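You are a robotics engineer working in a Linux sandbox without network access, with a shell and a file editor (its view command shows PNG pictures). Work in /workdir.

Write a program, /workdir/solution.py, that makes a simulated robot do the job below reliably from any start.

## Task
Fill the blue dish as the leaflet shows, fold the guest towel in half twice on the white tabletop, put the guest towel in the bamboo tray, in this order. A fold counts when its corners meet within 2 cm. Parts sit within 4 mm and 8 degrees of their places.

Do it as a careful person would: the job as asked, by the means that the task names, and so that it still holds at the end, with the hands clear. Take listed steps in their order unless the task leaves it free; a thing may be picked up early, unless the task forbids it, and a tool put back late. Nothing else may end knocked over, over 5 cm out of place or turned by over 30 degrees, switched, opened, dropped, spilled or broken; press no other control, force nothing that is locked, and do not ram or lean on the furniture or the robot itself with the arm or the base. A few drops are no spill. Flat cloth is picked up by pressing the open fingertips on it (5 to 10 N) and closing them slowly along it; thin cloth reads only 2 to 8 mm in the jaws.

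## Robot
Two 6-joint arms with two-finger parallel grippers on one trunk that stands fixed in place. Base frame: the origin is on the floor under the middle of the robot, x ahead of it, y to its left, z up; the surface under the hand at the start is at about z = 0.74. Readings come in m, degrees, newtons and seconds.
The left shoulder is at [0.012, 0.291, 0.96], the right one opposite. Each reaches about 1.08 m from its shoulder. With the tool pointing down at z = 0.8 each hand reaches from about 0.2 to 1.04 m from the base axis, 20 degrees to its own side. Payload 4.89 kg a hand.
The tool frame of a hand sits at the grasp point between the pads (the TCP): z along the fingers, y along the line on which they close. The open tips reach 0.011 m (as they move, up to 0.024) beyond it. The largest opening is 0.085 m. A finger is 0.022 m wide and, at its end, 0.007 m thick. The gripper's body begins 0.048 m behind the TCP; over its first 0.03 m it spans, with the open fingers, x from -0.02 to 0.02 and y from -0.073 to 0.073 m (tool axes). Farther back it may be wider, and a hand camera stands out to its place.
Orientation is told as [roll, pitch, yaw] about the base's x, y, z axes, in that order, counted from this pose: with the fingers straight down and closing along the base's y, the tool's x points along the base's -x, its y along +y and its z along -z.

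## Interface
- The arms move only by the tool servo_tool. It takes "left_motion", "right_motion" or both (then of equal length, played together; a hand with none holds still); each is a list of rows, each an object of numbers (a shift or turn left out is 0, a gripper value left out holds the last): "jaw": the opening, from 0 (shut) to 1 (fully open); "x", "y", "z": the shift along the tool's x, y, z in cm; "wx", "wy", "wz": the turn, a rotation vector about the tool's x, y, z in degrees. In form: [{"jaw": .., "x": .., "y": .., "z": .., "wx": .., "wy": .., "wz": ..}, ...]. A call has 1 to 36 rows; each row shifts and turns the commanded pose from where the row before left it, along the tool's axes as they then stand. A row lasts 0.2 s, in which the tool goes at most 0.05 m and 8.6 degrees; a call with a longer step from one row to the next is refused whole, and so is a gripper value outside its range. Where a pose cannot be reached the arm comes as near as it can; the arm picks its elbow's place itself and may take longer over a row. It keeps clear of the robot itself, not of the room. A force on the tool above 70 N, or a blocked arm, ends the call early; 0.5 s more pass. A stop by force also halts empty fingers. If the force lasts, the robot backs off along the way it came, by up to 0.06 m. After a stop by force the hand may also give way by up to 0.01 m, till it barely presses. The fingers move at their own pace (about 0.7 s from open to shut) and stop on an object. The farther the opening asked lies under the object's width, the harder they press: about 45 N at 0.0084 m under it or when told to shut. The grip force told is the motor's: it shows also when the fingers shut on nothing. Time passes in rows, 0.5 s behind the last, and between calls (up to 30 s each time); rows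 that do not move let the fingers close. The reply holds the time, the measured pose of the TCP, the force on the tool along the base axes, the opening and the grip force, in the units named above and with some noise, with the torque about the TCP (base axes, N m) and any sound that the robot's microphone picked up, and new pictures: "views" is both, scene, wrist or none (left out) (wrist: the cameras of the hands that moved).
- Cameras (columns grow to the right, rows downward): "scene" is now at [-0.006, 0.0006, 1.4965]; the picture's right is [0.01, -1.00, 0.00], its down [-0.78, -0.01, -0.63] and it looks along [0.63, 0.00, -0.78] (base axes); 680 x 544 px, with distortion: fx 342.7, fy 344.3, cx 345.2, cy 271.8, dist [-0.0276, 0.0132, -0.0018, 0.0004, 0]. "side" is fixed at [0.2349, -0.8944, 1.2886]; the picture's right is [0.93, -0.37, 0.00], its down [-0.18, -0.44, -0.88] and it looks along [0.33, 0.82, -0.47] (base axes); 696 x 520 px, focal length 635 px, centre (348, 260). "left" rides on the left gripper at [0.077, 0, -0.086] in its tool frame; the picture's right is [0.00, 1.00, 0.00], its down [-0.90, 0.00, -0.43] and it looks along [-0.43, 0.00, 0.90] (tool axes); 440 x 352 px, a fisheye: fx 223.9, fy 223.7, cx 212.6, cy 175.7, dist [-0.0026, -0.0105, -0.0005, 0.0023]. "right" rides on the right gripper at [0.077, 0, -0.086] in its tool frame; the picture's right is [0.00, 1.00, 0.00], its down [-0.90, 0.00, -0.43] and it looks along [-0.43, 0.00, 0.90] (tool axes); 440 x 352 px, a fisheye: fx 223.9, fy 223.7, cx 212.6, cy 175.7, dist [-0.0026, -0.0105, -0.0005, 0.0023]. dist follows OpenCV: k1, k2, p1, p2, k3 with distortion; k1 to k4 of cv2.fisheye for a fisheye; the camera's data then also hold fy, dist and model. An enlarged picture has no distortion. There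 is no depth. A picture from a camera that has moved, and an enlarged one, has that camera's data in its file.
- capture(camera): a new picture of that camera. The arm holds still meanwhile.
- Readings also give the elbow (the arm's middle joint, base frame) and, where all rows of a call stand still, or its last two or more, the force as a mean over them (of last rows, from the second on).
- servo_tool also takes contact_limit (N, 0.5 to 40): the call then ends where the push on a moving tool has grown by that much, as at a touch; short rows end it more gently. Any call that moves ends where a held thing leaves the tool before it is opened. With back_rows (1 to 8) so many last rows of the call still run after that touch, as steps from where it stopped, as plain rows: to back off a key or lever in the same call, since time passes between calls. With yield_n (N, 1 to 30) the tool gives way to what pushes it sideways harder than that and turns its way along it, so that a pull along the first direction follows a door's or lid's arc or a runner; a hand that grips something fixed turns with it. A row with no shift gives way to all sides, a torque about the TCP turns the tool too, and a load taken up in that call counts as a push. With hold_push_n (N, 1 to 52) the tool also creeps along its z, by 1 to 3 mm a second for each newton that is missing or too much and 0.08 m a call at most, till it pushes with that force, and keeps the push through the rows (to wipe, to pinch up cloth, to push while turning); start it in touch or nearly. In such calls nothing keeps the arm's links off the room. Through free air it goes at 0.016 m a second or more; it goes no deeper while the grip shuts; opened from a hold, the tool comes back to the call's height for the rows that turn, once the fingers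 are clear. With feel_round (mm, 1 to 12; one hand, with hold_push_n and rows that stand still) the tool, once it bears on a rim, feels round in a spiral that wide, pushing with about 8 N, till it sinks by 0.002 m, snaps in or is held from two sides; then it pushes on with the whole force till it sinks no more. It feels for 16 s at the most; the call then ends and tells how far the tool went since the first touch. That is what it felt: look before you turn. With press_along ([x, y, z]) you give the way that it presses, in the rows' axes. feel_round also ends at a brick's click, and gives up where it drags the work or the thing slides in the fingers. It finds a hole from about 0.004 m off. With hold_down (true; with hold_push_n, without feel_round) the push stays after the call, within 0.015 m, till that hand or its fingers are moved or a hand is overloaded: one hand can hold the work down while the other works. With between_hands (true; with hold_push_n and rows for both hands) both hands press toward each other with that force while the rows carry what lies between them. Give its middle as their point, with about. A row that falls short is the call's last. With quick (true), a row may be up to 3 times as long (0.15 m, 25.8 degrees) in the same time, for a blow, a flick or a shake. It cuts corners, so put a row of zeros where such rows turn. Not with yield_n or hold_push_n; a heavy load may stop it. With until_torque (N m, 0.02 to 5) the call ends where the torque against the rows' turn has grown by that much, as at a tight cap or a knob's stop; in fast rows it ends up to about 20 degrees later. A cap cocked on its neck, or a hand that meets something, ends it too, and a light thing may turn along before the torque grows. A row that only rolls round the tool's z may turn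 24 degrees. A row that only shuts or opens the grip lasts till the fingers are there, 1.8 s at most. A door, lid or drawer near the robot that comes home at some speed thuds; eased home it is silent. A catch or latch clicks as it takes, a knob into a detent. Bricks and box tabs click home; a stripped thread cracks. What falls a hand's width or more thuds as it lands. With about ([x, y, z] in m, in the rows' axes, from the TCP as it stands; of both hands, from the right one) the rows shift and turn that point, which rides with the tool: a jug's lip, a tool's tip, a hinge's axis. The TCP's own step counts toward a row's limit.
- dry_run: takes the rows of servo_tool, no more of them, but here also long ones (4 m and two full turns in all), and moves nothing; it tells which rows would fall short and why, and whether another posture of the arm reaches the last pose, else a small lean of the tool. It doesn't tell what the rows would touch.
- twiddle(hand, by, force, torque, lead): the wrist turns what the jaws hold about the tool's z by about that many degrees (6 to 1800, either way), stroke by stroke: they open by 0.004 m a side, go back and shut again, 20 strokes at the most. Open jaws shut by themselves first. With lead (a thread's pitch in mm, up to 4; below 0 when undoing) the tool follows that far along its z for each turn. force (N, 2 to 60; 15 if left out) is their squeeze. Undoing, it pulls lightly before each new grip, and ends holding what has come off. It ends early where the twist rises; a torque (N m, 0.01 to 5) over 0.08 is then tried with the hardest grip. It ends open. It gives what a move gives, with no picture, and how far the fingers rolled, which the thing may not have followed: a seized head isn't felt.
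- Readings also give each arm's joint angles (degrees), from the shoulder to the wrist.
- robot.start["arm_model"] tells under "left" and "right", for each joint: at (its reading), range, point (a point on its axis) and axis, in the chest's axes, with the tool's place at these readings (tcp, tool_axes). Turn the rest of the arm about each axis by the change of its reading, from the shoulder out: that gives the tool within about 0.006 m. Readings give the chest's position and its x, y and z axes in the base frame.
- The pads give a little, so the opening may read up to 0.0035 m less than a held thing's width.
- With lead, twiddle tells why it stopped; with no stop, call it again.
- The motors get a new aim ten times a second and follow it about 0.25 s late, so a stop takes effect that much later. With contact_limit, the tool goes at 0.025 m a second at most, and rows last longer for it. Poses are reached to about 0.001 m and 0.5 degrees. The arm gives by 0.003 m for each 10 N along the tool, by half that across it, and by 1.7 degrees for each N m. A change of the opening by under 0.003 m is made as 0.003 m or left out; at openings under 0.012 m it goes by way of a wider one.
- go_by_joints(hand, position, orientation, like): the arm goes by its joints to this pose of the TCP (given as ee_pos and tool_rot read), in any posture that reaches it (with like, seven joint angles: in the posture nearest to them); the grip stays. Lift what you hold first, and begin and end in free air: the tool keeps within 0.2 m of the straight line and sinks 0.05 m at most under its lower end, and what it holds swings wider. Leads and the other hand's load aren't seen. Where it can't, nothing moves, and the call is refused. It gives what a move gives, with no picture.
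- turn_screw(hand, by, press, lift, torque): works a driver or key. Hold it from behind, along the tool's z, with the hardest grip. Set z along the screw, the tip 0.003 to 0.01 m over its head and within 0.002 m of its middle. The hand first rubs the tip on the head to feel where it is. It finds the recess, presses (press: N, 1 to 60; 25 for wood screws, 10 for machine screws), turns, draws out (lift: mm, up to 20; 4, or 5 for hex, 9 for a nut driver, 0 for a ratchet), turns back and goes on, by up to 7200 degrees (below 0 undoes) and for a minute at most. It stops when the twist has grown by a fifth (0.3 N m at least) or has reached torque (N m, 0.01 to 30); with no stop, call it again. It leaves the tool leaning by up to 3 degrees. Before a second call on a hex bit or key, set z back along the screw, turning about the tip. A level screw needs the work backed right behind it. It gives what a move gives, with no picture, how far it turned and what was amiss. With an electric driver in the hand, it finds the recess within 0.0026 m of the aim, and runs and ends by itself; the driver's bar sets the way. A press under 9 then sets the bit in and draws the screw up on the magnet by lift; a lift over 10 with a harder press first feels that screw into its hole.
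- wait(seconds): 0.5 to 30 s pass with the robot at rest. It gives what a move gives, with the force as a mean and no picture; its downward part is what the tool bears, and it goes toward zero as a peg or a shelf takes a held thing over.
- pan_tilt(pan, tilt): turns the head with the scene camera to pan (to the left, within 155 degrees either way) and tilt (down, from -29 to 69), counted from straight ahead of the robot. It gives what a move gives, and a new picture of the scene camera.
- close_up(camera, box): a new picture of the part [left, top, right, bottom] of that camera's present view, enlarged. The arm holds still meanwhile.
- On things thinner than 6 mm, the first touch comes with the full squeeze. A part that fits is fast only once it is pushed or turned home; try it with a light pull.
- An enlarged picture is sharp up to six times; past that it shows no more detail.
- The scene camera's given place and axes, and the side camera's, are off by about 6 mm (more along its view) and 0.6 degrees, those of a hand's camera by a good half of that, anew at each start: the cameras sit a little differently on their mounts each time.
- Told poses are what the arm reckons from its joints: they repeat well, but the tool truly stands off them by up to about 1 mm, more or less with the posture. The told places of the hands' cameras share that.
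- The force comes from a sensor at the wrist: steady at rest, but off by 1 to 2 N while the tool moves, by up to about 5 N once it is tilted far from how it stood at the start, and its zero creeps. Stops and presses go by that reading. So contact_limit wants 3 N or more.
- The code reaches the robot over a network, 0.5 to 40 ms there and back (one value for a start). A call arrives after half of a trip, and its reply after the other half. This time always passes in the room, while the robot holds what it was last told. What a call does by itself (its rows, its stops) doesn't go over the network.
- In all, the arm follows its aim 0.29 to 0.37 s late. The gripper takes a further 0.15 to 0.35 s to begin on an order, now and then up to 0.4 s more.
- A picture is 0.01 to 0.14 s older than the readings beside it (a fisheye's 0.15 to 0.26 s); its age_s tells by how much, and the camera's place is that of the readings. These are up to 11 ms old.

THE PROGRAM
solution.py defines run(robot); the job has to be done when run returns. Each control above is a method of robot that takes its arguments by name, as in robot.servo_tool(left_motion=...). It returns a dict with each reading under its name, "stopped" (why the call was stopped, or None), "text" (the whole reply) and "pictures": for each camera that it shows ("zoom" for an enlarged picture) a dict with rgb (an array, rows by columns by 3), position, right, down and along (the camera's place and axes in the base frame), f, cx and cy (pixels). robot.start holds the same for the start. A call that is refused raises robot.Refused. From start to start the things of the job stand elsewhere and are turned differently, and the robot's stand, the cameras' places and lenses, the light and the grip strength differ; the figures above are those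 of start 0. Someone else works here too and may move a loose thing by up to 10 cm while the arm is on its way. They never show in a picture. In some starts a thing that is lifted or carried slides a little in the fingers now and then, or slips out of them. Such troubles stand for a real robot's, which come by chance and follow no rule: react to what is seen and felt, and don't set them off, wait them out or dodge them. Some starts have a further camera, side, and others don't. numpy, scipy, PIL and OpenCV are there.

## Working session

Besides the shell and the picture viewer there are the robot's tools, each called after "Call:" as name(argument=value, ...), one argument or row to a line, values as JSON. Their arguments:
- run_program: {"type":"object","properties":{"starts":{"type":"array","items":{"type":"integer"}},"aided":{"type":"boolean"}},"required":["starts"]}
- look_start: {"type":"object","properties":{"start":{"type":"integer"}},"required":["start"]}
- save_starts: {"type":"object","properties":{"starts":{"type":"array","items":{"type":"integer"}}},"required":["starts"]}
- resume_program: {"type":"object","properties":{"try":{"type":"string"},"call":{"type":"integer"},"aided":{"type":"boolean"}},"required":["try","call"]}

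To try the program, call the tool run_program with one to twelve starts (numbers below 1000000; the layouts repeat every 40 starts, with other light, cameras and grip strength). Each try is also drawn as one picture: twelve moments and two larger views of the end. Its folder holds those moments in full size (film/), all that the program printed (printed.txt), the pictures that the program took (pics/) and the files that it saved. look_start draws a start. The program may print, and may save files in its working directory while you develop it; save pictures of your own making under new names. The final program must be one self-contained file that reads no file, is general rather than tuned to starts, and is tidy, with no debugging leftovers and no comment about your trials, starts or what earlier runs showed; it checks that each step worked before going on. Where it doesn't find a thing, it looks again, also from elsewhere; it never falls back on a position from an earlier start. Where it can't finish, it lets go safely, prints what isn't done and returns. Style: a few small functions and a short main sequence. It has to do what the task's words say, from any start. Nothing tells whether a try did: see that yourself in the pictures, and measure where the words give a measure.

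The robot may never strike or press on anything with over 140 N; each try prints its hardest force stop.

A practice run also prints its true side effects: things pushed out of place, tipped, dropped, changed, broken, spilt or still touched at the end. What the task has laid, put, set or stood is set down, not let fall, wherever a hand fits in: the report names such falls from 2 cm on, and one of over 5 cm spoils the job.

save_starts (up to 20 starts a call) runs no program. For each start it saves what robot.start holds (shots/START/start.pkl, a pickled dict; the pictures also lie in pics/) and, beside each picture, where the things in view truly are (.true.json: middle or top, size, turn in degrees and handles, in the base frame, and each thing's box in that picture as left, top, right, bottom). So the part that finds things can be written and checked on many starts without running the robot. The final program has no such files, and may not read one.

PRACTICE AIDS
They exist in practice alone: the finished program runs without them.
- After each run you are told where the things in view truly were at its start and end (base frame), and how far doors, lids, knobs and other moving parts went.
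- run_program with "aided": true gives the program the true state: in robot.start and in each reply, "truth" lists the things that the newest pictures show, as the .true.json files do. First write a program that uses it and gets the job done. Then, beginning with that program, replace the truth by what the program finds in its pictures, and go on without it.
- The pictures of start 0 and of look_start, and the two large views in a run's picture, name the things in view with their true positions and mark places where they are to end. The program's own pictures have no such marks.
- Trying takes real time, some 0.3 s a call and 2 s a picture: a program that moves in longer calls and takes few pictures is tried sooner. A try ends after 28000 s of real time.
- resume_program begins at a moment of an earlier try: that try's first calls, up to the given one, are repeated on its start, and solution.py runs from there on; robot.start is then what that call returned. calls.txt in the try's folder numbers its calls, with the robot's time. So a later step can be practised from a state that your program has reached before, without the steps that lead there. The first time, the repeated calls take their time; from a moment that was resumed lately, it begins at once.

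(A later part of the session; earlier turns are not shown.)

```bash
cd /workdir; cat src/a_*.py src/b_*.py src/c_*.py
```

```text
"""Fill the soap dish, fold the guest towel twice and lay it in the bamboo tray."""
from collections import namedtuple
from contextlib import contextmanager, suppress

import cv2
import numpy as np
from scipy.optimize import least_squares
from scipy.spatial.transform import Rotation

TABLE = 0.74
UP = np.array([0.0, 0.0, 1.0])


class Failed(Exception):
    """A step could not be done."""


# ---------------------------------------------------------------- geometry

def unit(v):
    return np.asarray(v, float) / np.linalg.norm(v)


def distance(a, b):
    """The distance as seen from above."""
    return np.hypot(a[0] - b[0], a[1] - b[1])


def heading(v):
    return np.degrees(np.arctan2(v[1], v[0]))


def direction(yaw):
    return np.array([np.cos(np.radians(yaw)), np.sin(np.radians(yaw)), 0.0])


def turn(rotation_vector):
    return Rotation.from_rotvec(rotation_vector, degrees=True).as_matrix()


def half_turn(yaw):
    """The same line as yaw, told between -90 and 90 degrees."""
    return (yaw + 90) % 180 - 90


def at(point, height):
    """The point at that height over the table."""
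    return np.array([point[0], point[1], TABLE + height])


def box(length, width, low, high, rounding=0.0):
    """Centres of the corner roundings of a box that is given in millimetres."""
    x, y = length / 2 - rounding, width / 2 - rounding
    return np.array([(i, j, k) for i in (-x, x) for j in (-y, y) for k in (low + rounding, high - rounding)]) / 1000


# ---------------------------------------------------------------- things

# A thing's colour is told against the table's white: its range of hues, its least chroma and its least brightness.
# Its points, swollen by its rounding, span its outline. Of a hollow thing, only the rim is sure to show that colour.
Thing = namedtuple("Thing", "name hues chroma brightness points rounding hollow", defaults=[0.0, False])
# A thing's pose: yaw in degrees, lift is the height of its foot over the table.
Pose = namedtuple("Pose", "x y yaw lift", defaults=[0.0])

DISH = Thing("dish", (105, 160), 0.13, 0.0, np.vstack([box(143, 65.7, 8, 16, 3.6), box(143, 63, 0, 8, 3.6)]), 0.0036, hollow=True)
DRAINER = Thing("drainer", (-75, -51), 0.22, 0.25, np.vstack([box(84.4, 54.3, 13.5, 17), box(69, 54.3, 0, 13)]))
SOAP = Thing("soap", (-15, 40), 0.14, 0.25, box(67.6, 43.4, 0, 22, 5), 0.005)
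BRUSH = Thing("nailbrush", (-51.5, -22), 0.18, 0.0, box(31.5, 53.5, 12, 28, 4.2), 0.0042)
TRAY = Thing("tray", (-75, -48), 0.22, 0.0, box(320, 230, 0, 22, 5), 0.005, hollow=True)
TOWEL = Thing("towel", (165, 205), 0.15, 0.0, box(277, 421, 0, 5))
# The things as they look on their side, on their end or on their back.
TOPPLED = (SOAP._replace(points=box(22, 67.6, 0, 43.4, 5)),
           BRUSH._replace(points=box(16, 53.5, 0, 31.5, 4.2)),
           BRUSH._replace(points=box(16, 31.5, 0, 53.5, 4.2)),
           BRUSH._replace(points=box(31.5, 53.5, 0, 16, 4.2), hollow=True))


def size(thing):
    """Length, width and height of the top."""
    return thing.points.max(0) * [2, 2, 1] + np.array([2, 2, 1]) * thing.rounding


def placed(points, pose):
    return np.asarray(points) @ turn(UP * pose.yaw).T + at(pose, pose.lift)


def offsets(points, pose):
    """How far points lie from a pose's middle, along and across it."""
    return np.abs((points - at(pose, 0)) @ turn(UP * pose.yaw))[..., :2]


# ---------------------------------------------------------------- pictures

SIDES = np.array([direction(yaw)[:2] for yaw in range(0, 360, 6)])
# Widths of streaks to cut off and of gaps to bridge. The last two part a thing from its neighbours, but would cut off a rim.
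CLEANINGS = (0, 0.006), (0.002, 0), (0.007, 0.006), (0.012, 0)


def project(picture, points):
    """Pixels and depths of points in a picture without distortion."""
    offset = np.asarray(points) - picture["position"]
    depth = offset @ picture["along"]
    plane = np.stack([offset @ picture["right"], offset @ picture["down"]], -1) / depth[..., None]
    return plane * picture["f"] + [picture["cx"], picture["cy"]], depth


def on_level(picture, pixels, height):
    """Where the rays through pixels meet the level at that height over the table."""
    plane = (np.asarray(pixels, float) - [picture["cx"], picture["cy"]]) / picture["f"]
    rays = plane @ np.array([picture["right"], picture["down"]]) + picture["along"]
    return picture["position"] + rays * ((TABLE + height - picture["position"][2]) / rays[..., 2:])


def colours(rgb):
    """Hue, chroma and brightness of each pixel against the white of the table, which makes up a picture's brighter part."""
    logs = np.log(cv2.GaussianBlur(rgb.astype(np.float32), (0, 0), 1.2) + 4)
    whites = logs[logs[..., 1] >= np.percentile(logs[..., 1], 60)]
    red, blue = (logs[..., k] - logs[..., 1] - np.median(whites[:, k] - whites[:, 1]) for k in (0, 2))
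    return np.degrees(np.arctan2(blue, red)), np.hypot(red, blue), np.exp(logs.max(-1) - np.median(whites[:, 1]))


def silhouette(picture, points):
    """The pixels that a convex body with these corners covers."""
    corners = cv2.convexHull(project(picture, points)[0].round().astype(np.int32))
    return cv2.fillConvexPoly(np.zeros(picture["rgb"].shape[:2], np.uint8), corners, 1) > 0


def colour_mask(picture, thing):
    """The pixels in the thing's colour, but for those of the fingers."""
    hue, chroma, brightness = colours(picture["rgb"])
    low, high = thing.hues
    mask = ((hue - low) % 360 < high - low) & (chroma > thing.chroma) & (brightness > thing.brightness)
    for finger in picture["fingers"]:
        mask &= ~silhouette(picture, finger)
    return mask.astype(np.uint8)


def outlines(picture, mask, streak=0.0, gap=0.006):
    """The outlines, in pixels, of a mask's patches, largest first. Streaks are cut off and gaps bridged."""
    scale = picture["f"] / (picture["position"][2] - TABLE)
    streak, gap = (int(width / 2 * scale) * 2 + 3 for width in (streak, gap))
    mask = cv2.morphologyEx(mask, cv2.MORPH_OPEN, cv2.getStructuringElement(cv2.MORPH_ELLIPSE, (streak, streak)))
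    mask = cv2.morphologyEx(mask, cv2.MORPH_CLOSE, np.ones((gap, gap), np.uint8))
    found = cv2.findContours(mask, cv2.RETR_EXTERNAL, cv2.CHAIN_APPROX_NONE)[0]
    return [outline[:, 0] for outline in sorted(found, key=cv2.contourArea, reverse=True) if cv2.contourArea(outline) > 40]


def misfit(picture, hull, thing, pose):
    """By how many pixels a patch's hull stands out from the thing's shape on every side."""
    pixels, depth = project(picture, placed(thing.points, pose))
    return (hull @ SIDES.T).max(0) - (pixels @ SIDES.T + (thing.rounding * picture["f"] / depth)[:, None]).max(0)


def fit(picture, hull, thing, guess, free):
    """The pose near guess in which the thing, hidden in part or not, shows this hull, and the share of sides that match."""
    def misfits(values):
        gaps = misfit(picture, hull, thing, Pose(*values, *guess[free:]))
        return np.where(gaps > 0, gaps, -2 * np.log1p(np.abs(gaps) / 2))
    result = least_squares(misfits, guess[:free], x_scale=[0.001, 0.001, 1, 0.001][:free], max_nfev=40)
    result = least_squares(misfits, result.x, x_scale=[0.001, 0.001, 1, 0.001][:free], max_nfev=40, loss="cauchy", f_scale=1.5)
    return Pose(*result.x, *guess[free:]), np.exp(-(result.fun / 2.5) ** 2).mean()


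Sighting = namedtuple("Sighting", "pose match hull thing picture")


def sighting(picture, hull, hulls, thing, start, free):
    """The thing fitted to a hull and to the other pieces of it that show."""
    pose = fit(picture, hull, thing, start, free)[0]
    pieces = np.vstack([hull] + [piece for piece in hulls if misfit(picture, piece, thing, pose).max() < 6])
    return Sighting(*fit(picture, pieces, thing, pose, free), pieces, thing, picture)


def is_plausible(seen, mask, guess):
    """Whether the fitted thing lies near the guess and, unless it is hollow, shows its colour over much of its shape."""
    if not -0.005 < seen.pose.lift < 0.06 or distance(seen.pose, guess) > 0.14:
        return False
    pixels = mask[silhouette(seen.picture, placed(seen.thing.points, seen.pose))]
    return seen.thing.hollow or pixels.sum() > 0.45 * pixels.size


def sightings(picture, thing, guess=None, lifts=()):
    """Where the thing may be, the likeliest first. Near a guess it may be hidden in part or seen in pieces.

    With lifts, it may stand at one of these heights instead of the guess's or, less likely, at any other.
    """
    lift, ahead = (guess.lift, guess.yaw) if guess else (0.0, 0.0)
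    mask, cleanings = colour_mask(picture, thing), CLEANINGS[:2] if thing.hollow else CLEANINGS
    hulls = [cv2.convexHull(outline)[:, 0] for cleaning in cleanings for outline in outlines(picture, mask, *cleaning)]
    found = []
    for hull in hulls:
        flat = on_level(picture, hull, lift + thing.points[:, 2].mean())[:, :2].astype(np.float32)
        if not (0.02 if guess else 0.5) < cv2.contourArea(flat) / size(thing)[:2].prod() < 2.5:
            continue
        (x, y), _, yaw = cv2.minAreaRect(flat)
        starts = [Pose(x, y, yaw, lift), Pose(x, y, yaw + 90, lift)] + [guess] * bool(guess)
        plain = [sighting(picture, hull, hulls, thing, start, 3) for start in starts]
        best = max(plain, key=lambda seen: seen.match).pose
        found += [(seen, 0.0) for seen in plain]
        found += [(sighting(picture, hull, hulls, thing, best._replace(lift=other), 3), 0.08) for other in lifts if other != lift]
        found += [(sighting(picture, hull, hulls, thing, best, 4), 0.2)] if lifts else []
    found.sort(key=lambda pair: pair[1] - pair[0].match + (2 * distance(pair[0].pose, guess) if guess else 0))
    return [seen._replace(pose=seen.pose._replace(yaw=ahead + half_turn(seen.pose.yaw - ahead)))
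            for seen, _ in found if not guess or is_plausible(seen, mask, guess)]


def clutter(picture, seen, dish):
    """Places that are taken up by the dish and by whatever else a picture shows besides the sighted thing."""
    rows, columns = np.nonzero(colours(picture["rgb"])[1][::3, ::3] > 0.22)
    places = on_level(picture, np.stack([columns, rows], -1) * 3, 0.015)
    own = cv2.convexHull(on_level(seen.picture, seen.hull, 0.015)[:, :2].astype(np.float32))
    others = places[[cv2.pointPolygonTest(own, place[:2], True) < -0.003 for place in places]]
    return np.vstack([others, placed(np.mgrid[-71:72:2, -32:33:2, 0:1].reshape(3, -1).T / 1000, dish)])


def corrected(picture, error):
    """The picture with its camera shifted (mm) and turned (degrees) along the camera's own axes."""
    axes = np.array([picture["right"], picture["down"], picture["along"]], float)
    right, down, along = turn(error[3:]).T @ axes
    return dict(picture, position=picture["position"] + error[:3] @ axes / 1000, right=right, down=down, along=along)


def mount_error(views):
    """The camera's error on its mount that makes all sightings of a thing agree, and the misfit left."""
    def misfits(values):
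        gaps = [misfit(corrected(seen.picture, values[3:]), seen.hull, seen.thing, Pose(*values[:3])) for seen in views]
        return np.concatenate([*gaps, values[3:] / [2, 2, 3, 0.15, 0.15, 0.15]])
    result = least_squares(misfits, [*views[-1].pose[:3]] + [0] * 6, x_scale=[0.001, 0.001] + [1] * 7, loss="soft_l1", f_scale=1.5)
    return result.x[3:], np.abs(result.fun[:-6]).mean()


def divider_side(picture, dish):
    """Above 0 if the dish's divider lies ahead of its middle, below 0 if behind."""
    along, across = np.meshgrid(np.arange(-40, 40.1, 0.5), np.arange(-18, 18.1, 1.0))
    pixels = project(picture, placed(np.stack([along, across, 0 * along + 14], -1) / 1000, dish))[0]
    grey = cv2.remap(picture["rgb"].mean(-1).astype(np.float32), pixels.astype(np.float32), None, cv2.INTER_LINEAR)
    edges = np.abs(np.diff(np.log(np.median(grey, 0) + 4)))
    return edges[-56:].sum() - edges[:56].sum()


# ---------------------------------------------------------------- arms

# A hand's pose is [x, y, z, yaw, lean x, lean y]: the fingers point down and, by lean degrees, along x and y.
HANDS = ("left", "right")
ARM_BASES = {"left": (0.06, 0.42), "right": (0.06, -0.42)}
PARKED = {"left": [0.42, 0.62, 1.1, 0, 0, 0], "right": [0.42, -0.62, 1.1, 0, 0, 0]}
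WRIST_REACH = 0.905
HAND_LENGTH = 0.26
OPEN = 0.085


def tool_axes(pose):
    return turn(np.cross([*pose[4:], 0], UP)) @ turn(UP * pose[3]) @ np.diag([-1.0, 1.0, -1.0])


def hand_pose(readings, hand):
    axes = Rotation.from_euler("xyz", readings[hand + "_tool_rot"], degrees=True).as_matrix()
    lean = -axes[:2, 2] / max(np.hypot(*axes[:2, 2]), 1e-9) * np.degrees(np.arccos(min(axes[2, 2], 1)))
    yaw = heading(turn(np.cross(UP, [*lean, 0])) @ axes[:, 0])
    return np.array([*readings[hand + "_ee_pos"], yaw, *lean])


def finger_length(opening):
    """How far the fingertips stand out beyond the TCP."""
    return np.interp(opening, [0, 0.02, 0.04, 0.055, 0.07, OPEN], [0.0236, 0.024, 0.0222, 0.0198, 0.0161, 0.0106])


def aim(hand, tips, yaw, opening, lean=(0, 0)):
    """The hand's pose with its fingertips there, leaning further if the arm's reach demands it."""
    lean = np.array(lean[:2], float)
    outward = tips[:2] - tool_axes([0, 0, 0, 0, *lean])[:2, 2] * HAND_LENGTH - ARM_BASES[hand]
    lean += unit(outward) * np.degrees(max(0, np.linalg.norm(outward) - WRIST_REACH) / HAND_LENGTH)
    pose = np.array([*tips, yaw, *lean])
    return shifted(pose, -tool_axes(pose)[:, 2] * finger_length(opening))


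def shifted(pose, shift):
    return pose + np.array([*shift, 0, 0, 0])


def rows_along(poses):
    """The rows of servo_tool that lead from the first pose through the others."""
    rows = []
    for here, there in zip(poses, poses[1:]):
        axes = tool_axes(here)
        twist = Rotation.from_matrix(axes.T @ tool_axes(there)).as_rotvec(degrees=True)
        rows.append(dict(zip(("x", "y", "z", "wx", "wy", "wz"), map(float, [*(there - here)[:3] @ axes * 100, *twist]))))
    return rows


class Rig:
    """The robot with its newest readings and what it has learnt about its cameras."""

    def __init__(self, robot):
        self.robot = robot
        self.readings = dict(robot.start)
        self.mount_errors = {camera: np.zeros(6) for camera in (*HANDS, "scene")}

    def pose(self, hand):
        return hand_pose(self.readings, hand)

    def opening(self, hand):
        return self.readings[hand + "_width"]

    def tips(self, hand):
        pose = self.pose(hand)
        return pose[:3] + tool_axes(pose)[:, 2] * finger_length(self.opening(hand))

    def fingers(self, hand):
        """The corners of a box round each finger."""
        pose, opening = self.pose(hand), self.opening(hand)
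        finger = box(26, 16, -30, 1000 * finger_length(opening))
        return [(finger + [0, side * (opening / 2 + 0.008), 0]) @ tool_axes(pose).T + pose[:3] for side in (-1, 1)]

    def call(self, control, **arguments):
        try:
            return getattr(self.robot, control)(**arguments)
        except self.robot.Refused as refusal:
            raise Failed(f"{control} was refused: {refusal}") from None

    def servo(self, rows, **options):
        """Play the rows of each hand; a stop that was not asked for is a failure."""
        for first in range(0, len(next(iter(rows.values()))), 36):
            reply = self.call("servo_tool", **{hand + "_motion": rows[hand][first:first + 36] for hand in rows}, **options)
            self.readings.update(reply)
            if reply["stopped"] and "contact_limit" not in options:
                raise Failed(reply["stopped"])

    def follow(self, paths, **options):
        self.servo({hand: rows_along([self.pose(hand), *path]) + [{}] for hand, path in paths.items()}, **options)

    def move(self, goals, step=0.04, **options):
        """Take the hands straight to their goals, step metres a row at most."""
        ways = np.array([goal - self.pose(hand) for hand, goal in goals.items()])
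        rows = int(max(np.linalg.norm(ways[:, :3], axis=1).max() / step, np.linalg.norm(ways[:, 3:], axis=1).max() / 7.5)) + 1
        self.follow({hand: np.linspace(self.pose(hand), goal, rows + 1)[1:] for hand, goal in goals.items()}, **options)

    def shift(self, hands, shift, step=0.02, **options):
        self.move({hand: shifted(self.pose(hand), shift) for hand in hands}, step, **options)

    def feel_down(self, hand, depth):
        """Sink gently by depth or until something is touched, and ease off again."""
        count = min(int(depth / 0.0015) + 1, 35)
        path = [shifted(self.pose(hand), -UP * sunk) for sunk in [*np.linspace(0, depth, count + 1), depth - 0.001]]
        self.servo({hand: rows_along(path)}, contact_limit=4, back_rows=1)

    def grip(self, hands, opening, rows=1):
        self.servo({hand: [{"jaw": float(width / OPEN)} for width in np.linspace(self.opening(hand), opening, rows + 1)[1:].clip(0, OPEN)]
                    + [{}] for hand in hands})

    def rise(self, hands, height):
        for hand in hands:
            if self.tips(hand)[2] < TABLE + height - 0.005:
                self.shift([hand], UP * (TABLE + height - self.tips(hand)[2]))

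    def park(self, hands=HANDS):
        self.rise(hands, 0.12)
        self.move({hand: np.array(PARKED[hand], float) for hand in hands})

    def let_go(self, hands):
        """Set down whatever the hands may hold, open them and lift them clear."""
        for hand in hands:
            if self.readings[hand + "_gripper_force"] > 5 and self.opening(hand) > 0.002:
                self.feel_down(hand, max(self.tips(hand)[2] - TABLE - 0.02, 0.001))
        for hand in hands:
            self.grip([hand], self.opening(hand) + 0.014)
            self.rise([hand], 0.11)
        self.grip(hands, OPEN)

    def look(self, camera, centre, radius):
        """An enlarged picture of a round patch of the table."""
        lens = self.robot.start["pictures"][camera]
        rim = centre + np.array([direction(yaw) for yaw in range(0, 360, 15)]) * radius
        if camera in HANDS:
            then, now = hand_pose(self.robot.start, camera), self.pose(camera)
            rim = (rim - now[:3]) @ tool_axes(now) @ tool_axes(then).T + then[:3]
        x, y, z = np.array([lens["right"], lens["down"], lens["along"]]) @ (rim - lens["position"]).T
        spread = np.arctan2(np.hypot(x, y), z) / np.hypot(x, y) if camera in HANDS else 1 / np.maximum(z, 0.01)
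        pixels = (np.array([x, y]).T * spread[:, None] * lens["f"] + [lens["cx"], lens["cy"]]).clip(0, lens["rgb"].shape[1::-1])
        reply = self.call("close_up", camera=camera, box=[int(edge) for edge in (*pixels.min(0), *pixels.max(0))])
        fingers = self.fingers(camera) if camera in HANDS else []
        return corrected(dict(reply["pictures"]["zoom"], fingers=fingers), self.mount_errors[camera])


@contextmanager
def second_chance(rig, hands):
    """If what is tried goes wrong, let go and carry on, so that it can be tried anew."""
    try:
        yield
    except Failed as trouble:
        print("Trying again:", trouble)
        rig.let_go(hands)
```

```bash
cd /workdir; cat src/d_*.py
```

```text
# ---------------------------------------------------------------- finding things

def in_row(pose, tray):
    """Whether a pose lies in one row with the tray, as the things of the job do. The leaflet's pictures stand behind."""
    return abs(pose.x - tray.x) < 0.25 and -1.03 < pose.y - tray.y < 0.25


def overviews(rig, tray=None):
    """Pictures of the table: from the head with the arms out of the way, then from each hand held high."""
    rig.park()
    yield rig.look("scene", at((tray.x + 0.1, tray.y - 0.4), 0), 0.66) if tray else rig.look("scene", at((0.8, 0), 0), 0.9)
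    for hand, y in (("right", -0.25), ("right", -0.45), ("left", 0.1), ("left", 0.4)):
        rig.move({hand: aim(hand, at((0.7, y), 0.34), 0, OPEN)})
        picture = rig.look(hand, at((0.7, y), 0), 0.35)
        rig.park([hand])
        yield picture


def survey(rig, thing, tray=None):
    """The thing's rough pose: from the first view that shows it well, else from the one that shows it best."""
    found = []
    for picture in overviews(rig, tray):
        found += [seen for seen in sightings(picture, thing) if (in_row(seen.pose, tray) if tray else seen.pose.x > 0.3)]
        if any(seen.match > 0.55 for seen in found):
            break
    if not any(seen.match > 0.3 for seen in found):
        raise Failed(f"the {thing.name} is not to be seen")
    return max(found, key=lambda seen: seen.match).pose


def hover(rig, hand, thing, pose, yaw):
    """Hold the open hand over the thing and take a picture of it."""
    length = size(thing)[0]
    rig.move({hand: aim(hand, at(pose, max(0.11, 0.75 * length)), yaw, OPEN)})
    return rig.look(hand, at(pose, pose.lift + 0.01), length / 2 + max(0.04, 0.22 * length))


def best_sighting(picture, thing, guess, tray, lifts=()):
    """The likeliest sighting of the thing: upright or, if that fits badly, toppled."""
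    found = sightings(picture, thing, guess, lifts)[:1]
    if not found or found[0].match < 0.7:
        for toppled in TOPPLED:
            if toppled.name == thing.name:
                found += sightings(picture, toppled, guess._replace(lift=0.0))[:1]
    found = [seen for seen in found if seen.match > 0.3 and in_row(seen.pose, tray)]
    return max(found, key=lambda seen: seen.match + 0.1 * (seen.thing is thing) - 2 * distance(seen.pose, guess), default=None)


def locate(rig, hand, thing, guess, tray, lifts=()):
    """The thing as seen from close above; it is sought anew if it is not near the guess."""
    for attempt in range(6):
        seen = best_sighting(hover(rig, hand, thing, guess, half_turn(guess.yaw)), thing, guess, tray, lifts)
        if seen and distance(seen.pose, guess) < 0.012 and (seen.match > 0.5 or attempt > 3):
            return seen
        guess = seen.pose if seen and attempt != 2 else survey(rig, thing, tray)
    raise Failed(f"the {thing.name} cannot be made out")


def calibrate(rig, hand, thing, guess, tray):
    """Learn how the hand's camera sits on its mount by viewing a thing from three sides; returns the thing's pose."""
    for tolerance in (1.2, 1.2, 2.5):
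        views = []
        for yaw in (0, -80, 80):
            seen = best_sighting(hover(rig, hand, thing, guess, yaw), thing, guess, tray)
            if seen:
                views.append(seen)
                guess = seen.pose
        if len(views) < 3:
            guess = survey(rig, thing, tray)
            continue
        error, rest = mount_error(views)
        if rest < tolerance:
            rig.mount_errors[hand] = error
            return locate(rig, hand, thing, guess, tray).pose
    raise Failed(f"the views of the {thing.name} do not agree")


def free_spot(rig, hand, seen, dish, tray):
    """The nearest of the places round a sighted thing that have the most room for it and for the fingers."""
    centre = at(seen.pose, 0)
    rig.move({hand: aim(hand, centre + UP * 0.25, 0, OPEN)})
    taken = clutter(rig.look(hand, centre, 0.22), seen, dish)
    spots = [centre + direction(yaw) * radius for radius in np.arange(0, 0.16, 0.01) for yaw in range(0, 360, 18)]
    return min(spots, key=lambda spot: (abs(spot[0] - tray.x) > 0.16, max((distance(taken.T, spot) < 0.062).sum(), 2)))
```

```bash
cd /workdir; cat src/e_*.py src/g_*.py
```

```text
# ---------------------------------------------------------------- the dish

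# In the leaflet's order: where each part sits along the dish and over the table, and how deep the fingers take it.
Part = namedtuple("Part", "thing along lift depth")
PARTS = (Part(DRAINER, -0.0234, 0.005, 0.0085), Part(SOAP, -0.0234, 0.022, 0.016), Part(BRUSH, 0.0484, 0.005, 0.013))
CARRY_LIFT = 0.048


def seat(part, dish):
    return Pose(*placed([part.along, 0, 0], dish)[:2], dish.yaw, part.lift)


def is_seated(part, pose, dish):
    goal = seat(part, dish)
    return distance(pose, goal) < 0.003 and abs(pose.lift - goal.lift) < 0.006 and abs(half_turn(pose.yaw - goal.yaw)) < 6


def is_on_dish(pose, dish):
    return (offsets(at(pose, 0), dish) < [0.068, 0.025]).all()


def is_hemmed_in(seen, dish):
    """Whether something is in the way where the fingers have to go down."""
    along, across = offsets(clutter(seen.picture, seen, dish), seen.pose).T
    return ((along < 0.013) & (np.abs(across - size(seen.thing)[1] / 2 - 0.008) < 0.007)).sum() > 12


def holding(part, pose, lean=0):
    """The right hand's pose when it holds the part in that pose, the fingers leaning along it."""
    _, width, height = size(part.thing)
    yaw = half_turn(pose.yaw)
    return aim("right", at(pose, pose.lift + height - part.depth), yaw, width, direction(yaw) * lean)


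def pick(rig, part, pose, lean=0):
    """Take the part across its width and lift it just clear of the other things."""
    _, width, height = size(part.thing)
    rig.grip(["right"], width + 0.012)
    rig.move({"right": shifted(holding(part, pose, lean), UP * 0.045)})
    rig.feel_down("right", 0.046)
    if rig.tips("right")[2] > TABLE + pose.lift + height + 0.003:
        raise Failed(f"the fingers do not get down beside the {part.thing.name}")
    rig.grip(["right"], width - 0.010, rows=4)
    if abs(rig.opening("right") - width) > 0.004:
        raise Failed(f"the {part.thing.name} is not in the fingers")
    rig.shift(["right"], UP * max(CARRY_LIFT - pose.lift, 0.012), 0.012)


def leave(rig):
    rig.grip(["right"], rig.opening("right") + 0.010, rows=3)
    rig.shift(["right"], UP * 0.04, 0.01)
    rig.grip(["right"], OPEN)


def put_aside(rig, part, seen, dish, tray, roll):
    """Put a part that lies badly on a free spot, where it settles; with roll, turn it over by a quarter on the way."""
    spot = free_spot(rig, "right", seen, dish, tray)
    pick(rig, part._replace(thing=seen.thing), seen.pose, 25 * roll)
    over_spot, yaw = at(spot, rig.tips("right")[2] - TABLE), -75 if roll else rig.pose("right")[3]
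    rig.move({"right": aim("right", over_spot, yaw, rig.opening("right"), direction(yaw) * -55 * roll)}, 0.025)
    rig.feel_down("right", rig.tips("right")[2] - TABLE)
    leave(rig)


def draw_aside(rig, seen, dish, tray):
    """Draw a part to a free spot with the shut fingertips on its top."""
    way = free_spot(rig, "right", seen, dish, tray) - at(seen.pose, 0)
    rig.grip(["right"], 0)
    rig.move({"right": aim("right", at(seen.pose, 0.07), half_turn(seen.pose.yaw), 0)})
    rig.feel_down("right", 0.06)
    rig.follow({"right": [shifted(rig.pose("right"), way * share) for share in np.linspace(-0.2, 1, 30).clip(0)]}, hold_push_n=5)
    leave(rig)


def slide_in_hand(rig, picture, part):
    """How far the part is seen to have slid in the fingers from where they took it."""
    _, width, height = size(part.thing)
    if abs(rig.opening("right") - width) > 0.004:
        raise Failed(f"the {part.thing.name} has slipped out")
    tips, yaw = rig.tips("right"), rig.pose("right")[3]
    meant = Pose(*tips[:2], yaw, tips[2] - TABLE + part.depth - height)
    for pose, match, *_ in sightings(picture, part.thing, meant, [meant.lift]):
        along, sunk = (at(pose, 0) - tips) @ direction(yaw), meant.lift - pose.lift
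        if match > 0.5 and distance(pose, meant) < 0.03 and abs(pose.yaw - yaw) < 15 and -0.005 < sunk < 0.02:
            return direction(yaw) * along * (abs(along) > 0.002) - UP * max(sunk, 0)
    return np.zeros(3)


def line_up(rig, part, dish, tray):
    """Bring the held part over its seat, by sight of both; returns its slide in the hand and the dish's pose."""
    known = [dish]
    for _ in range(4):
        goal = seat(part, known[-1])
        rig.move({"right": holding(part, goal._replace(lift=CARRY_LIFT))}, 0.025)
        picture = rig.look("right", at(goal, 0.02) - direction(half_turn(goal.yaw)) * 0.03, 0.115)
        slide = slide_in_hand(rig, picture, part)
        seen = best_sighting(picture, DISH, known[-1], tray)
        if not seen:
            break
        for dish in known:
            if distance(seen.pose, dish) < 0.004 and abs(seen.pose.yaw - dish.yaw) < 3:
                return slide, dish
        known.append(seen.pose)
    raise Failed("the dish is not where it was")


def set_down(rig, part, dish, tray):
    """Lower the held part onto its seat, anew if it meets the rim, and let go; returns whether it got right down."""
    for _ in range(3):
        slide, dish = line_up(rig, part, dish, tray)
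        goal = shifted(holding(part, seat(part, dish)), -slide)
        depth = rig.pose("right")[2] - goal[2]
        rig.move({"right": shifted(goal, UP * depth)}, 0.01)
        rig.feel_down("right", depth + 0.003)
        landed = rig.pose("right")[2] < goal[2] + 0.008
        if landed:
            break
    leave(rig)
    return landed


def put_in_dish(rig, part, dish, tray):
    """Put one part in its place, by touch and by sight; returns the dish's pose."""
    pose, landed = survey(rig, part.thing, tray), True
    for tries_left in range(12, -1, -1):
        dish = locate(rig, "right", DISH, dish, tray).pose
        seen = locate(rig, "right", part.thing, pose, tray, (0.0, part.lift))
        on_dish, upright = is_on_dish(seen.pose, dish), seen.thing is part.thing
        level, landed = landed and upright and seen.match > 0.5, False
        if level and is_seated(part, seen.pose, dish):
            return dish
        if tries_left:
            with second_chance(rig, ["right"]):
                if not on_dish and is_hemmed_in(seen, dish):
                    draw_aside(rig, seen, dish, tray)
                elif not upright or (on_dish and not level):
                    put_aside(rig, part, seen, dish, tray, roll=not on_dish)
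                else:
                    pick(rig, part, seen.pose)
                    landed = set_down(rig, part, dish, tray)
            pose = Pose(*rig.tips("right")[:2], rig.pose("right")[3], part.lift * landed)
    raise Failed(f"the {part.thing.name} is not in its place")


def fill_dish(rig, tray):
    dish = calibrate(rig, "right", DISH, survey(rig, DISH, tray), tray)
    if divider_side(hover(rig, "right", DISH, dish, half_turn(dish.yaw)), dish) < 0:
        dish = dish._replace(yaw=dish.yaw + 180)
    # The soap sits loose on the drainer, so it is checked once more at the end.
    for part in (*PARTS, PARTS[1]):
        dish = put_in_dish(rig, part, dish, tray)


# ---------------------------------------------------------------- the job

def run(robot):
    rig = Rig(robot)
    to_do = {"fill the dish": fill_dish, "fold the towel twice": fold_towel, "put the towel in the tray": put_in_tray}
    try:
        tray = survey(rig, TRAY)
        for name, step in list(to_do.items()):
            step(rig, tray)
            del to_do[name]
    except Exception as trouble:
        print(f"Stopped: {trouble}. Not done: {', '.join(to_do)}.")
    for hand in HANDS:
        with suppress(Failed):
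            rig.let_go([hand])
            rig.park([hand])
```

```bash
cd /workdir; cat src/f_*.py
```

```text
# ---------------------------------------------------------------- the towel

# The towel as seen from above. A corner is named by its side and its end, 1 standing for left and for far.
Cloth = namedtuple("Cloth", "outline middle left ahead extent")
SIDE = {"left": 1, "right": -1}
LAYER = 0.005
# The outline's extent along left and ahead after 0, 1 and 2 folds, and how far off it is when corners just fail to meet.
SHAPES = (((0.431, 0.292), (0.03, 0.03)), ((0.434, 0.147), (0.02, 0.012)), ((0.218, 0.144), (0.013, 0.02)))


def towel_outline(rig, hand, centre, radius, height):
    picture = rig.look(hand, at(centre, 0), radius)
    found = outlines(picture, colour_mask(picture, TOWEL))
    if not found:
        raise Failed("the towel is not where it was")
    return on_level(picture, found[0], height) * [1, 1, 0]


def cloth(outline):
    middle, _, yaw = cv2.minAreaRect(outline[:, :2].astype(np.float32))
    ahead = direction((yaw + 45) % 90 - 45)
    left = np.cross(UP, ahead)
    return Cloth(outline, np.array([*middle, 0]), left, ahead, np.ptp([outline @ left, outline @ ahead], axis=1))


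def survey_towel(rig, tray):
    for picture in overviews(rig, tray):
        for outline in outlines(picture, colour_mask(picture, TOWEL)):
            towel = cloth(on_level(picture, outline, LAYER))
            if 0.01 < towel.extent.prod() < 0.2 and in_row(Pose(*towel.middle), tray):
                return towel
    raise Failed("the towel is not to be seen")


def view_towel(rig, tray):
    """The towel as the left hand's camera sees it from high above its middle."""
    towel = survey_towel(rig, tray)
    for _ in range(3):
        centre = towel.middle
        rig.move({"left": aim("left", at(centre, 0.3), 0, OPEN)})
        towel = cloth(towel_outline(rig, "left", centre, 0.3, LAYER * (2 if towel.extent[0] < 0.3 else 1)))
        if distance(towel.middle, centre) < 0.04:
            break
    return towel


def folds_in(towel):
    for folds, (extent, tolerance) in enumerate(SHAPES):
        if (np.abs(towel.extent - extent) < tolerance).all():
            return folds
    raise Failed("the towel lies neither flat nor neatly folded")


def corner(towel, side, end):
    return towel.outline[np.argmax(towel.outline @ (side * towel.left + end * towel.ahead))]


def corner_shift(rig, hand, towel, side, end):
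    """How far a corner lies from where it was seen before."""
    before = corner(towel, side, end)
    return corner(towel._replace(outline=towel_outline(rig, hand, before, 0.05, LAYER)), side, end) - before


def come_down(rig, spots, yaws, opening, height, lean=(0, 0)):
    """Bring the fingertips, so far apart, to just over the cloth."""
    rig.move({hand: aim(hand, at(spots[hand], height + 0.07), yaws[hand], opening, lean) for hand in spots})
    rig.grip(spots, opening)
    rig.move({hand: aim(hand, at(spots[hand], height + 0.003), yaws[hand], opening, lean) for hand in spots}, 0.005, contact_limit=10)


def check_hold(rig, hands):
    if min(rig.opening(hand) for hand in hands) < 0.0022:
        raise Failed("the towel is not in the fingers")


def pinch(rig, hands, opening):
    """Press the open fingertips on the cloth and close them slowly along it."""
    rows = [{}] * 4 + [{"jaw": float(width / OPEN)} for width in np.linspace(opening, 0, 10)] + [{}] * 3
    rig.servo({hand: rows for hand in hands}, hold_push_n=7)
    check_hold(rig, hands)


def pinch_left_edge(rig, towel, share, layers, opening, lean):
    """Pinch all layers, that share of the way along the left edge: one finger goes down beside them, one on top."""
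    spot = corner(towel, 1, -1) * (1 - share) + corner(towel, 1, 1) * share
    beside = towel.outline[np.abs((towel.outline - spot) @ towel.ahead) < 0.012]
    spot += towel.left * (((beside - spot) @ towel.left).max() + 0.005 - opening / 2)
    come_down(rig, {"left": spot}, {"left": heading(towel.ahead)}, opening, LAYER * (layers + 1) / 2 + 0.002, -towel.left * lean)
    if np.linalg.norm(corner_shift(rig, "left", towel, 1, -1)) > 0.006 * layers:
        raise Failed("the towel has moved")
    pinch(rig, ["left"], opening)


def arch(rig, hand, start, end, height, angles):
    """Poses along half an ellipse from start to end; past its top the wrist leans ahead of the fingers."""
    back = unit((start - end) * [1, 1, 0])
    poses = []
    for angle in angles:
        tips = start + (end - start) * (1 - np.cos(np.radians(angle))) / 2 + UP * height * np.sin(np.radians(angle))
        poses.append(aim(hand, tips, rig.pose(hand)[3], 0, back * max(0, angle - 90) / 2))
    return poses


def release(rig, hands, opening, onward):
    """Open the fingers and draw them off the edge, so that what was pinched up rolls out flat."""
    rig.grip(hands, opening)
    rig.shift(hands, onward * 0.07, 0.008)
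    rig.shift(hands, UP * 0.06)
    rig.grip(hands, OPEN)


def square_up(rig, towel, tray):
    """Draw the towel by its near corners to a place beside the tray where both hands reach it; False if it lies there."""
    spots = {hand: corner(towel, side, -1) + towel.ahead * 0.04 - side * towel.left * 0.03 for hand, side in SIDE.items()}
    left_x, right_x = (min(spots[hand][0], max(tray.x - 0.13, 0.51)) for hand in HANDS)
    left_y = tray.y - size(TRAY)[1] / 2 - 0.062
    right_y = left_y - np.sqrt(distance(*spots.values()) ** 2 - (left_x - right_x) ** 2)
    goals = {"left": np.array([left_x, left_y, 0]), "right": np.array([right_x, right_y, 0])}
    if max(distance(goals[hand], spots[hand]) for hand in HANDS) < 0.015:
        return False
    twist = heading(goals["left"] - goals["right"]) - heading(spots["left"] - spots["right"])
    come_down(rig, spots, {hand: heading(-side * towel.left) for hand, side in SIDE.items()}, 0.04, LAYER)
    ways = {hand: np.array([*(goals[hand] - spots[hand]), twist, 0, 0]) for hand in HANDS}
    shares = [0] * 4 + list(np.linspace(0, 1, 20))
    rig.follow({hand: [rig.pose(hand) + ways[hand] * share for share in shares] for hand in HANDS}, hold_push_n=5)
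    rig.shift(HANDS, UP * 0.06)
    rig.grip(HANDS, OPEN)
    return True


def first_fold(rig, towel):
    """Lay the far edge on the near one, with a hand at each corner."""
    spots = {hand: corner(towel, side, 1) - towel.ahead * 0.015 - side * towel.left * 0.024 for hand, side in SIDE.items()}
    come_down(rig, spots, {hand: heading(-side * towel.left) for hand, side in SIDE.items()}, 0.04, LAYER)
    if max(np.linalg.norm(corner_shift(rig, hand, towel, side, 1)) for hand, side in SIDE.items()) > 0.013:
        raise Failed("the towel has moved")
    pinch(rig, HANDS, 0.04)
    starts = {hand: at(rig.tips(hand), LAYER) for hand in HANDS}
    ends = {}
    for hand, side in SIDE.items():
        # The left corner stays a little short sideways: it gains that much on the inside of the second fold.
        near, far = corner(towel, side, -1), corner(towel, side, 1)
        sideways = (far - near) @ towel.left * (0.5 + 0.3 * side) - 0.024 * side
        ends[hand] = at(near + towel.ahead * (0.066 - 0.006 * side) + towel.left * sideways, 0.022)

    def swing(angles):
        rig.follow({hand: arch(rig, hand, starts[hand], ends[hand], 0.085, angles) for hand in HANDS})
        check_hold(rig, HANDS)

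    try:
        swing(range(9, 91, 9))
        for hand, side in SIDE.items():
            ends[hand] += towel.ahead * np.clip(corner_shift(rig, hand, towel, side, -1) @ towel.ahead - 0.015, -0.015, 0.015)
        swing(range(99, 181, 9))
    except Failed:
        for angle in (90, 45, 9):
            rig.move({hand: arch(rig, hand, starts[hand], ends[hand], 0.085, [angle])[0] for hand in HANDS}, 0.02)
        raise
    release(rig, HANDS, 0.021, -towel.ahead)


def ruck(rig, towel, side):
    """How sharply the shade changes, per millimetre, just inside a near corner, where the upper layer should lie flat."""
    centre = at(corner(towel, side, -1), 2 * LAYER)
    picture = rig.look("left", centre, 0.11)
    ahead, inward = np.mgrid[18:62, 22:66, 0:1][:2] / 1000
    pixels = project(picture, centre + ahead * towel.ahead - side * inward * towel.left)[0]
    grey = cv2.remap(cv2.GaussianBlur(picture["rgb"].mean(-1), (0, 0), 1), pixels.astype(np.float32), None, cv2.INTER_LINEAR)
    return np.percentile(np.hypot(*np.gradient(np.log(cv2.GaussianBlur(grey, (0, 0), 1.5) + 4))), 97)


def second_fold(rig, towel):
    """Lift the left end, which draws the strip away from the dish, and lay it on the right end where that then lies."""
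    pinch_left_edge(rig, towel, 0.36, 2, 0.045, 8)
    start, yaw = rig.tips("left"), rig.pose("left")[3]
    across = (start - corner(towel, 1, -1)) @ towel.ahead
    rig.move({"left": aim("left", at(start + towel.left * 0.03, 0.2), yaw, 0)}, 0.012)
    rig.move({"left": aim("left", at(start - towel.left * 0.06, 0.14), yaw, 0)}, 0.012)
    check_hold(rig, ["left"])
    top = rig.tips("left")
    lying = towel._replace(outline=towel_outline(rig, "left", top - towel.left * 0.21, 0.11, LAYER))
    near, far = corner(lying, -1, -1), corner(lying, -1, 1)
    if not (0.1 < distance(near, far) < 0.18 and (top - near) @ towel.left > 0.12):
        raise Failed("the towel's right end is not to be seen")
    end = at(near + unit(far - near) * across + towel.left * 0.065, 0.03)
    rig.follow({"left": arch(rig, "left", at(2 * top - end, LAYER), end, top[2] - TABLE - 0.017, range(96, 181, 6))})
    release(rig, ["left"], 0.025, -towel.left)


def draw_into_tray(rig, towel, tray):
    """Take the towel by its last crease and draw it over the rim. The wrist trails, which keeps the layers even."""
    pinch_left_edge(rig, towel, 0.5, 4, 0.05, 25)
    left = direction(tray.yaw + 90)
    goal = at(tray, 0) + left * (towel.extent[0] - 0.152)
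    rig.move({"left": aim("left", at(rig.tips("left") - towel.left * 0.005, 0.055), rig.pose("left")[3], 0, towel.left * 17)}, 0.008)
    for short, height, lean in ((0.09, 0.055, 17), (0.0, 0.045, 17), (-0.003, 0.035, -40)):
        rig.move({"left": aim("left", at(goal - left * short, height), tray.yaw, 0, left * lean)}, 0.012)
        check_hold(rig, ["left"])
    rig.grip(["left"], 0.04, rows=3)
    rig.shift(["left"], -tool_axes(rig.pose("left"))[:, 2] * 0.08, 0.01)
    rig.grip(["left"], OPEN)


def is_in_tray(towel, tray):
    return (offsets(towel.outline, tray) < size(TRAY)[:2] / 2 + 0.003).all()


def fold_towel(rig, tray):
    tray = calibrate(rig, "left", TRAY, survey(rig, TRAY), tray)
    for tries_left in range(9, -1, -1):
        towel = view_towel(rig, tray)
        folds = folds_in(towel)
        if folds == 2:
            return
        if tries_left:
            with second_chance(rig, HANDS):
                if folds == 1:
                    second_fold(rig, towel)
                elif tries_left < 5 or not square_up(rig, towel, tray):
                    first_fold(rig, towel)
    raise Failed("the towel is not folded twice")


def put_in_tray(rig, tray):
    for tries_left in range(4, -1, -1):
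        rig.park()
        tray = locate(rig, "left", TRAY, tray, tray).pose
        towel = view_towel(rig, tray)
        if folds_in(towel) == 2 and is_in_tray(towel, tray):
            return
        if not tries_left or corner(towel, 1, -1)[1] > tray.y + 0.08:
            break
        with second_chance(rig, ["left"]):
            draw_into_tray(rig, towel, tray)
    raise Failed("the towel does not lie in the tray")
```

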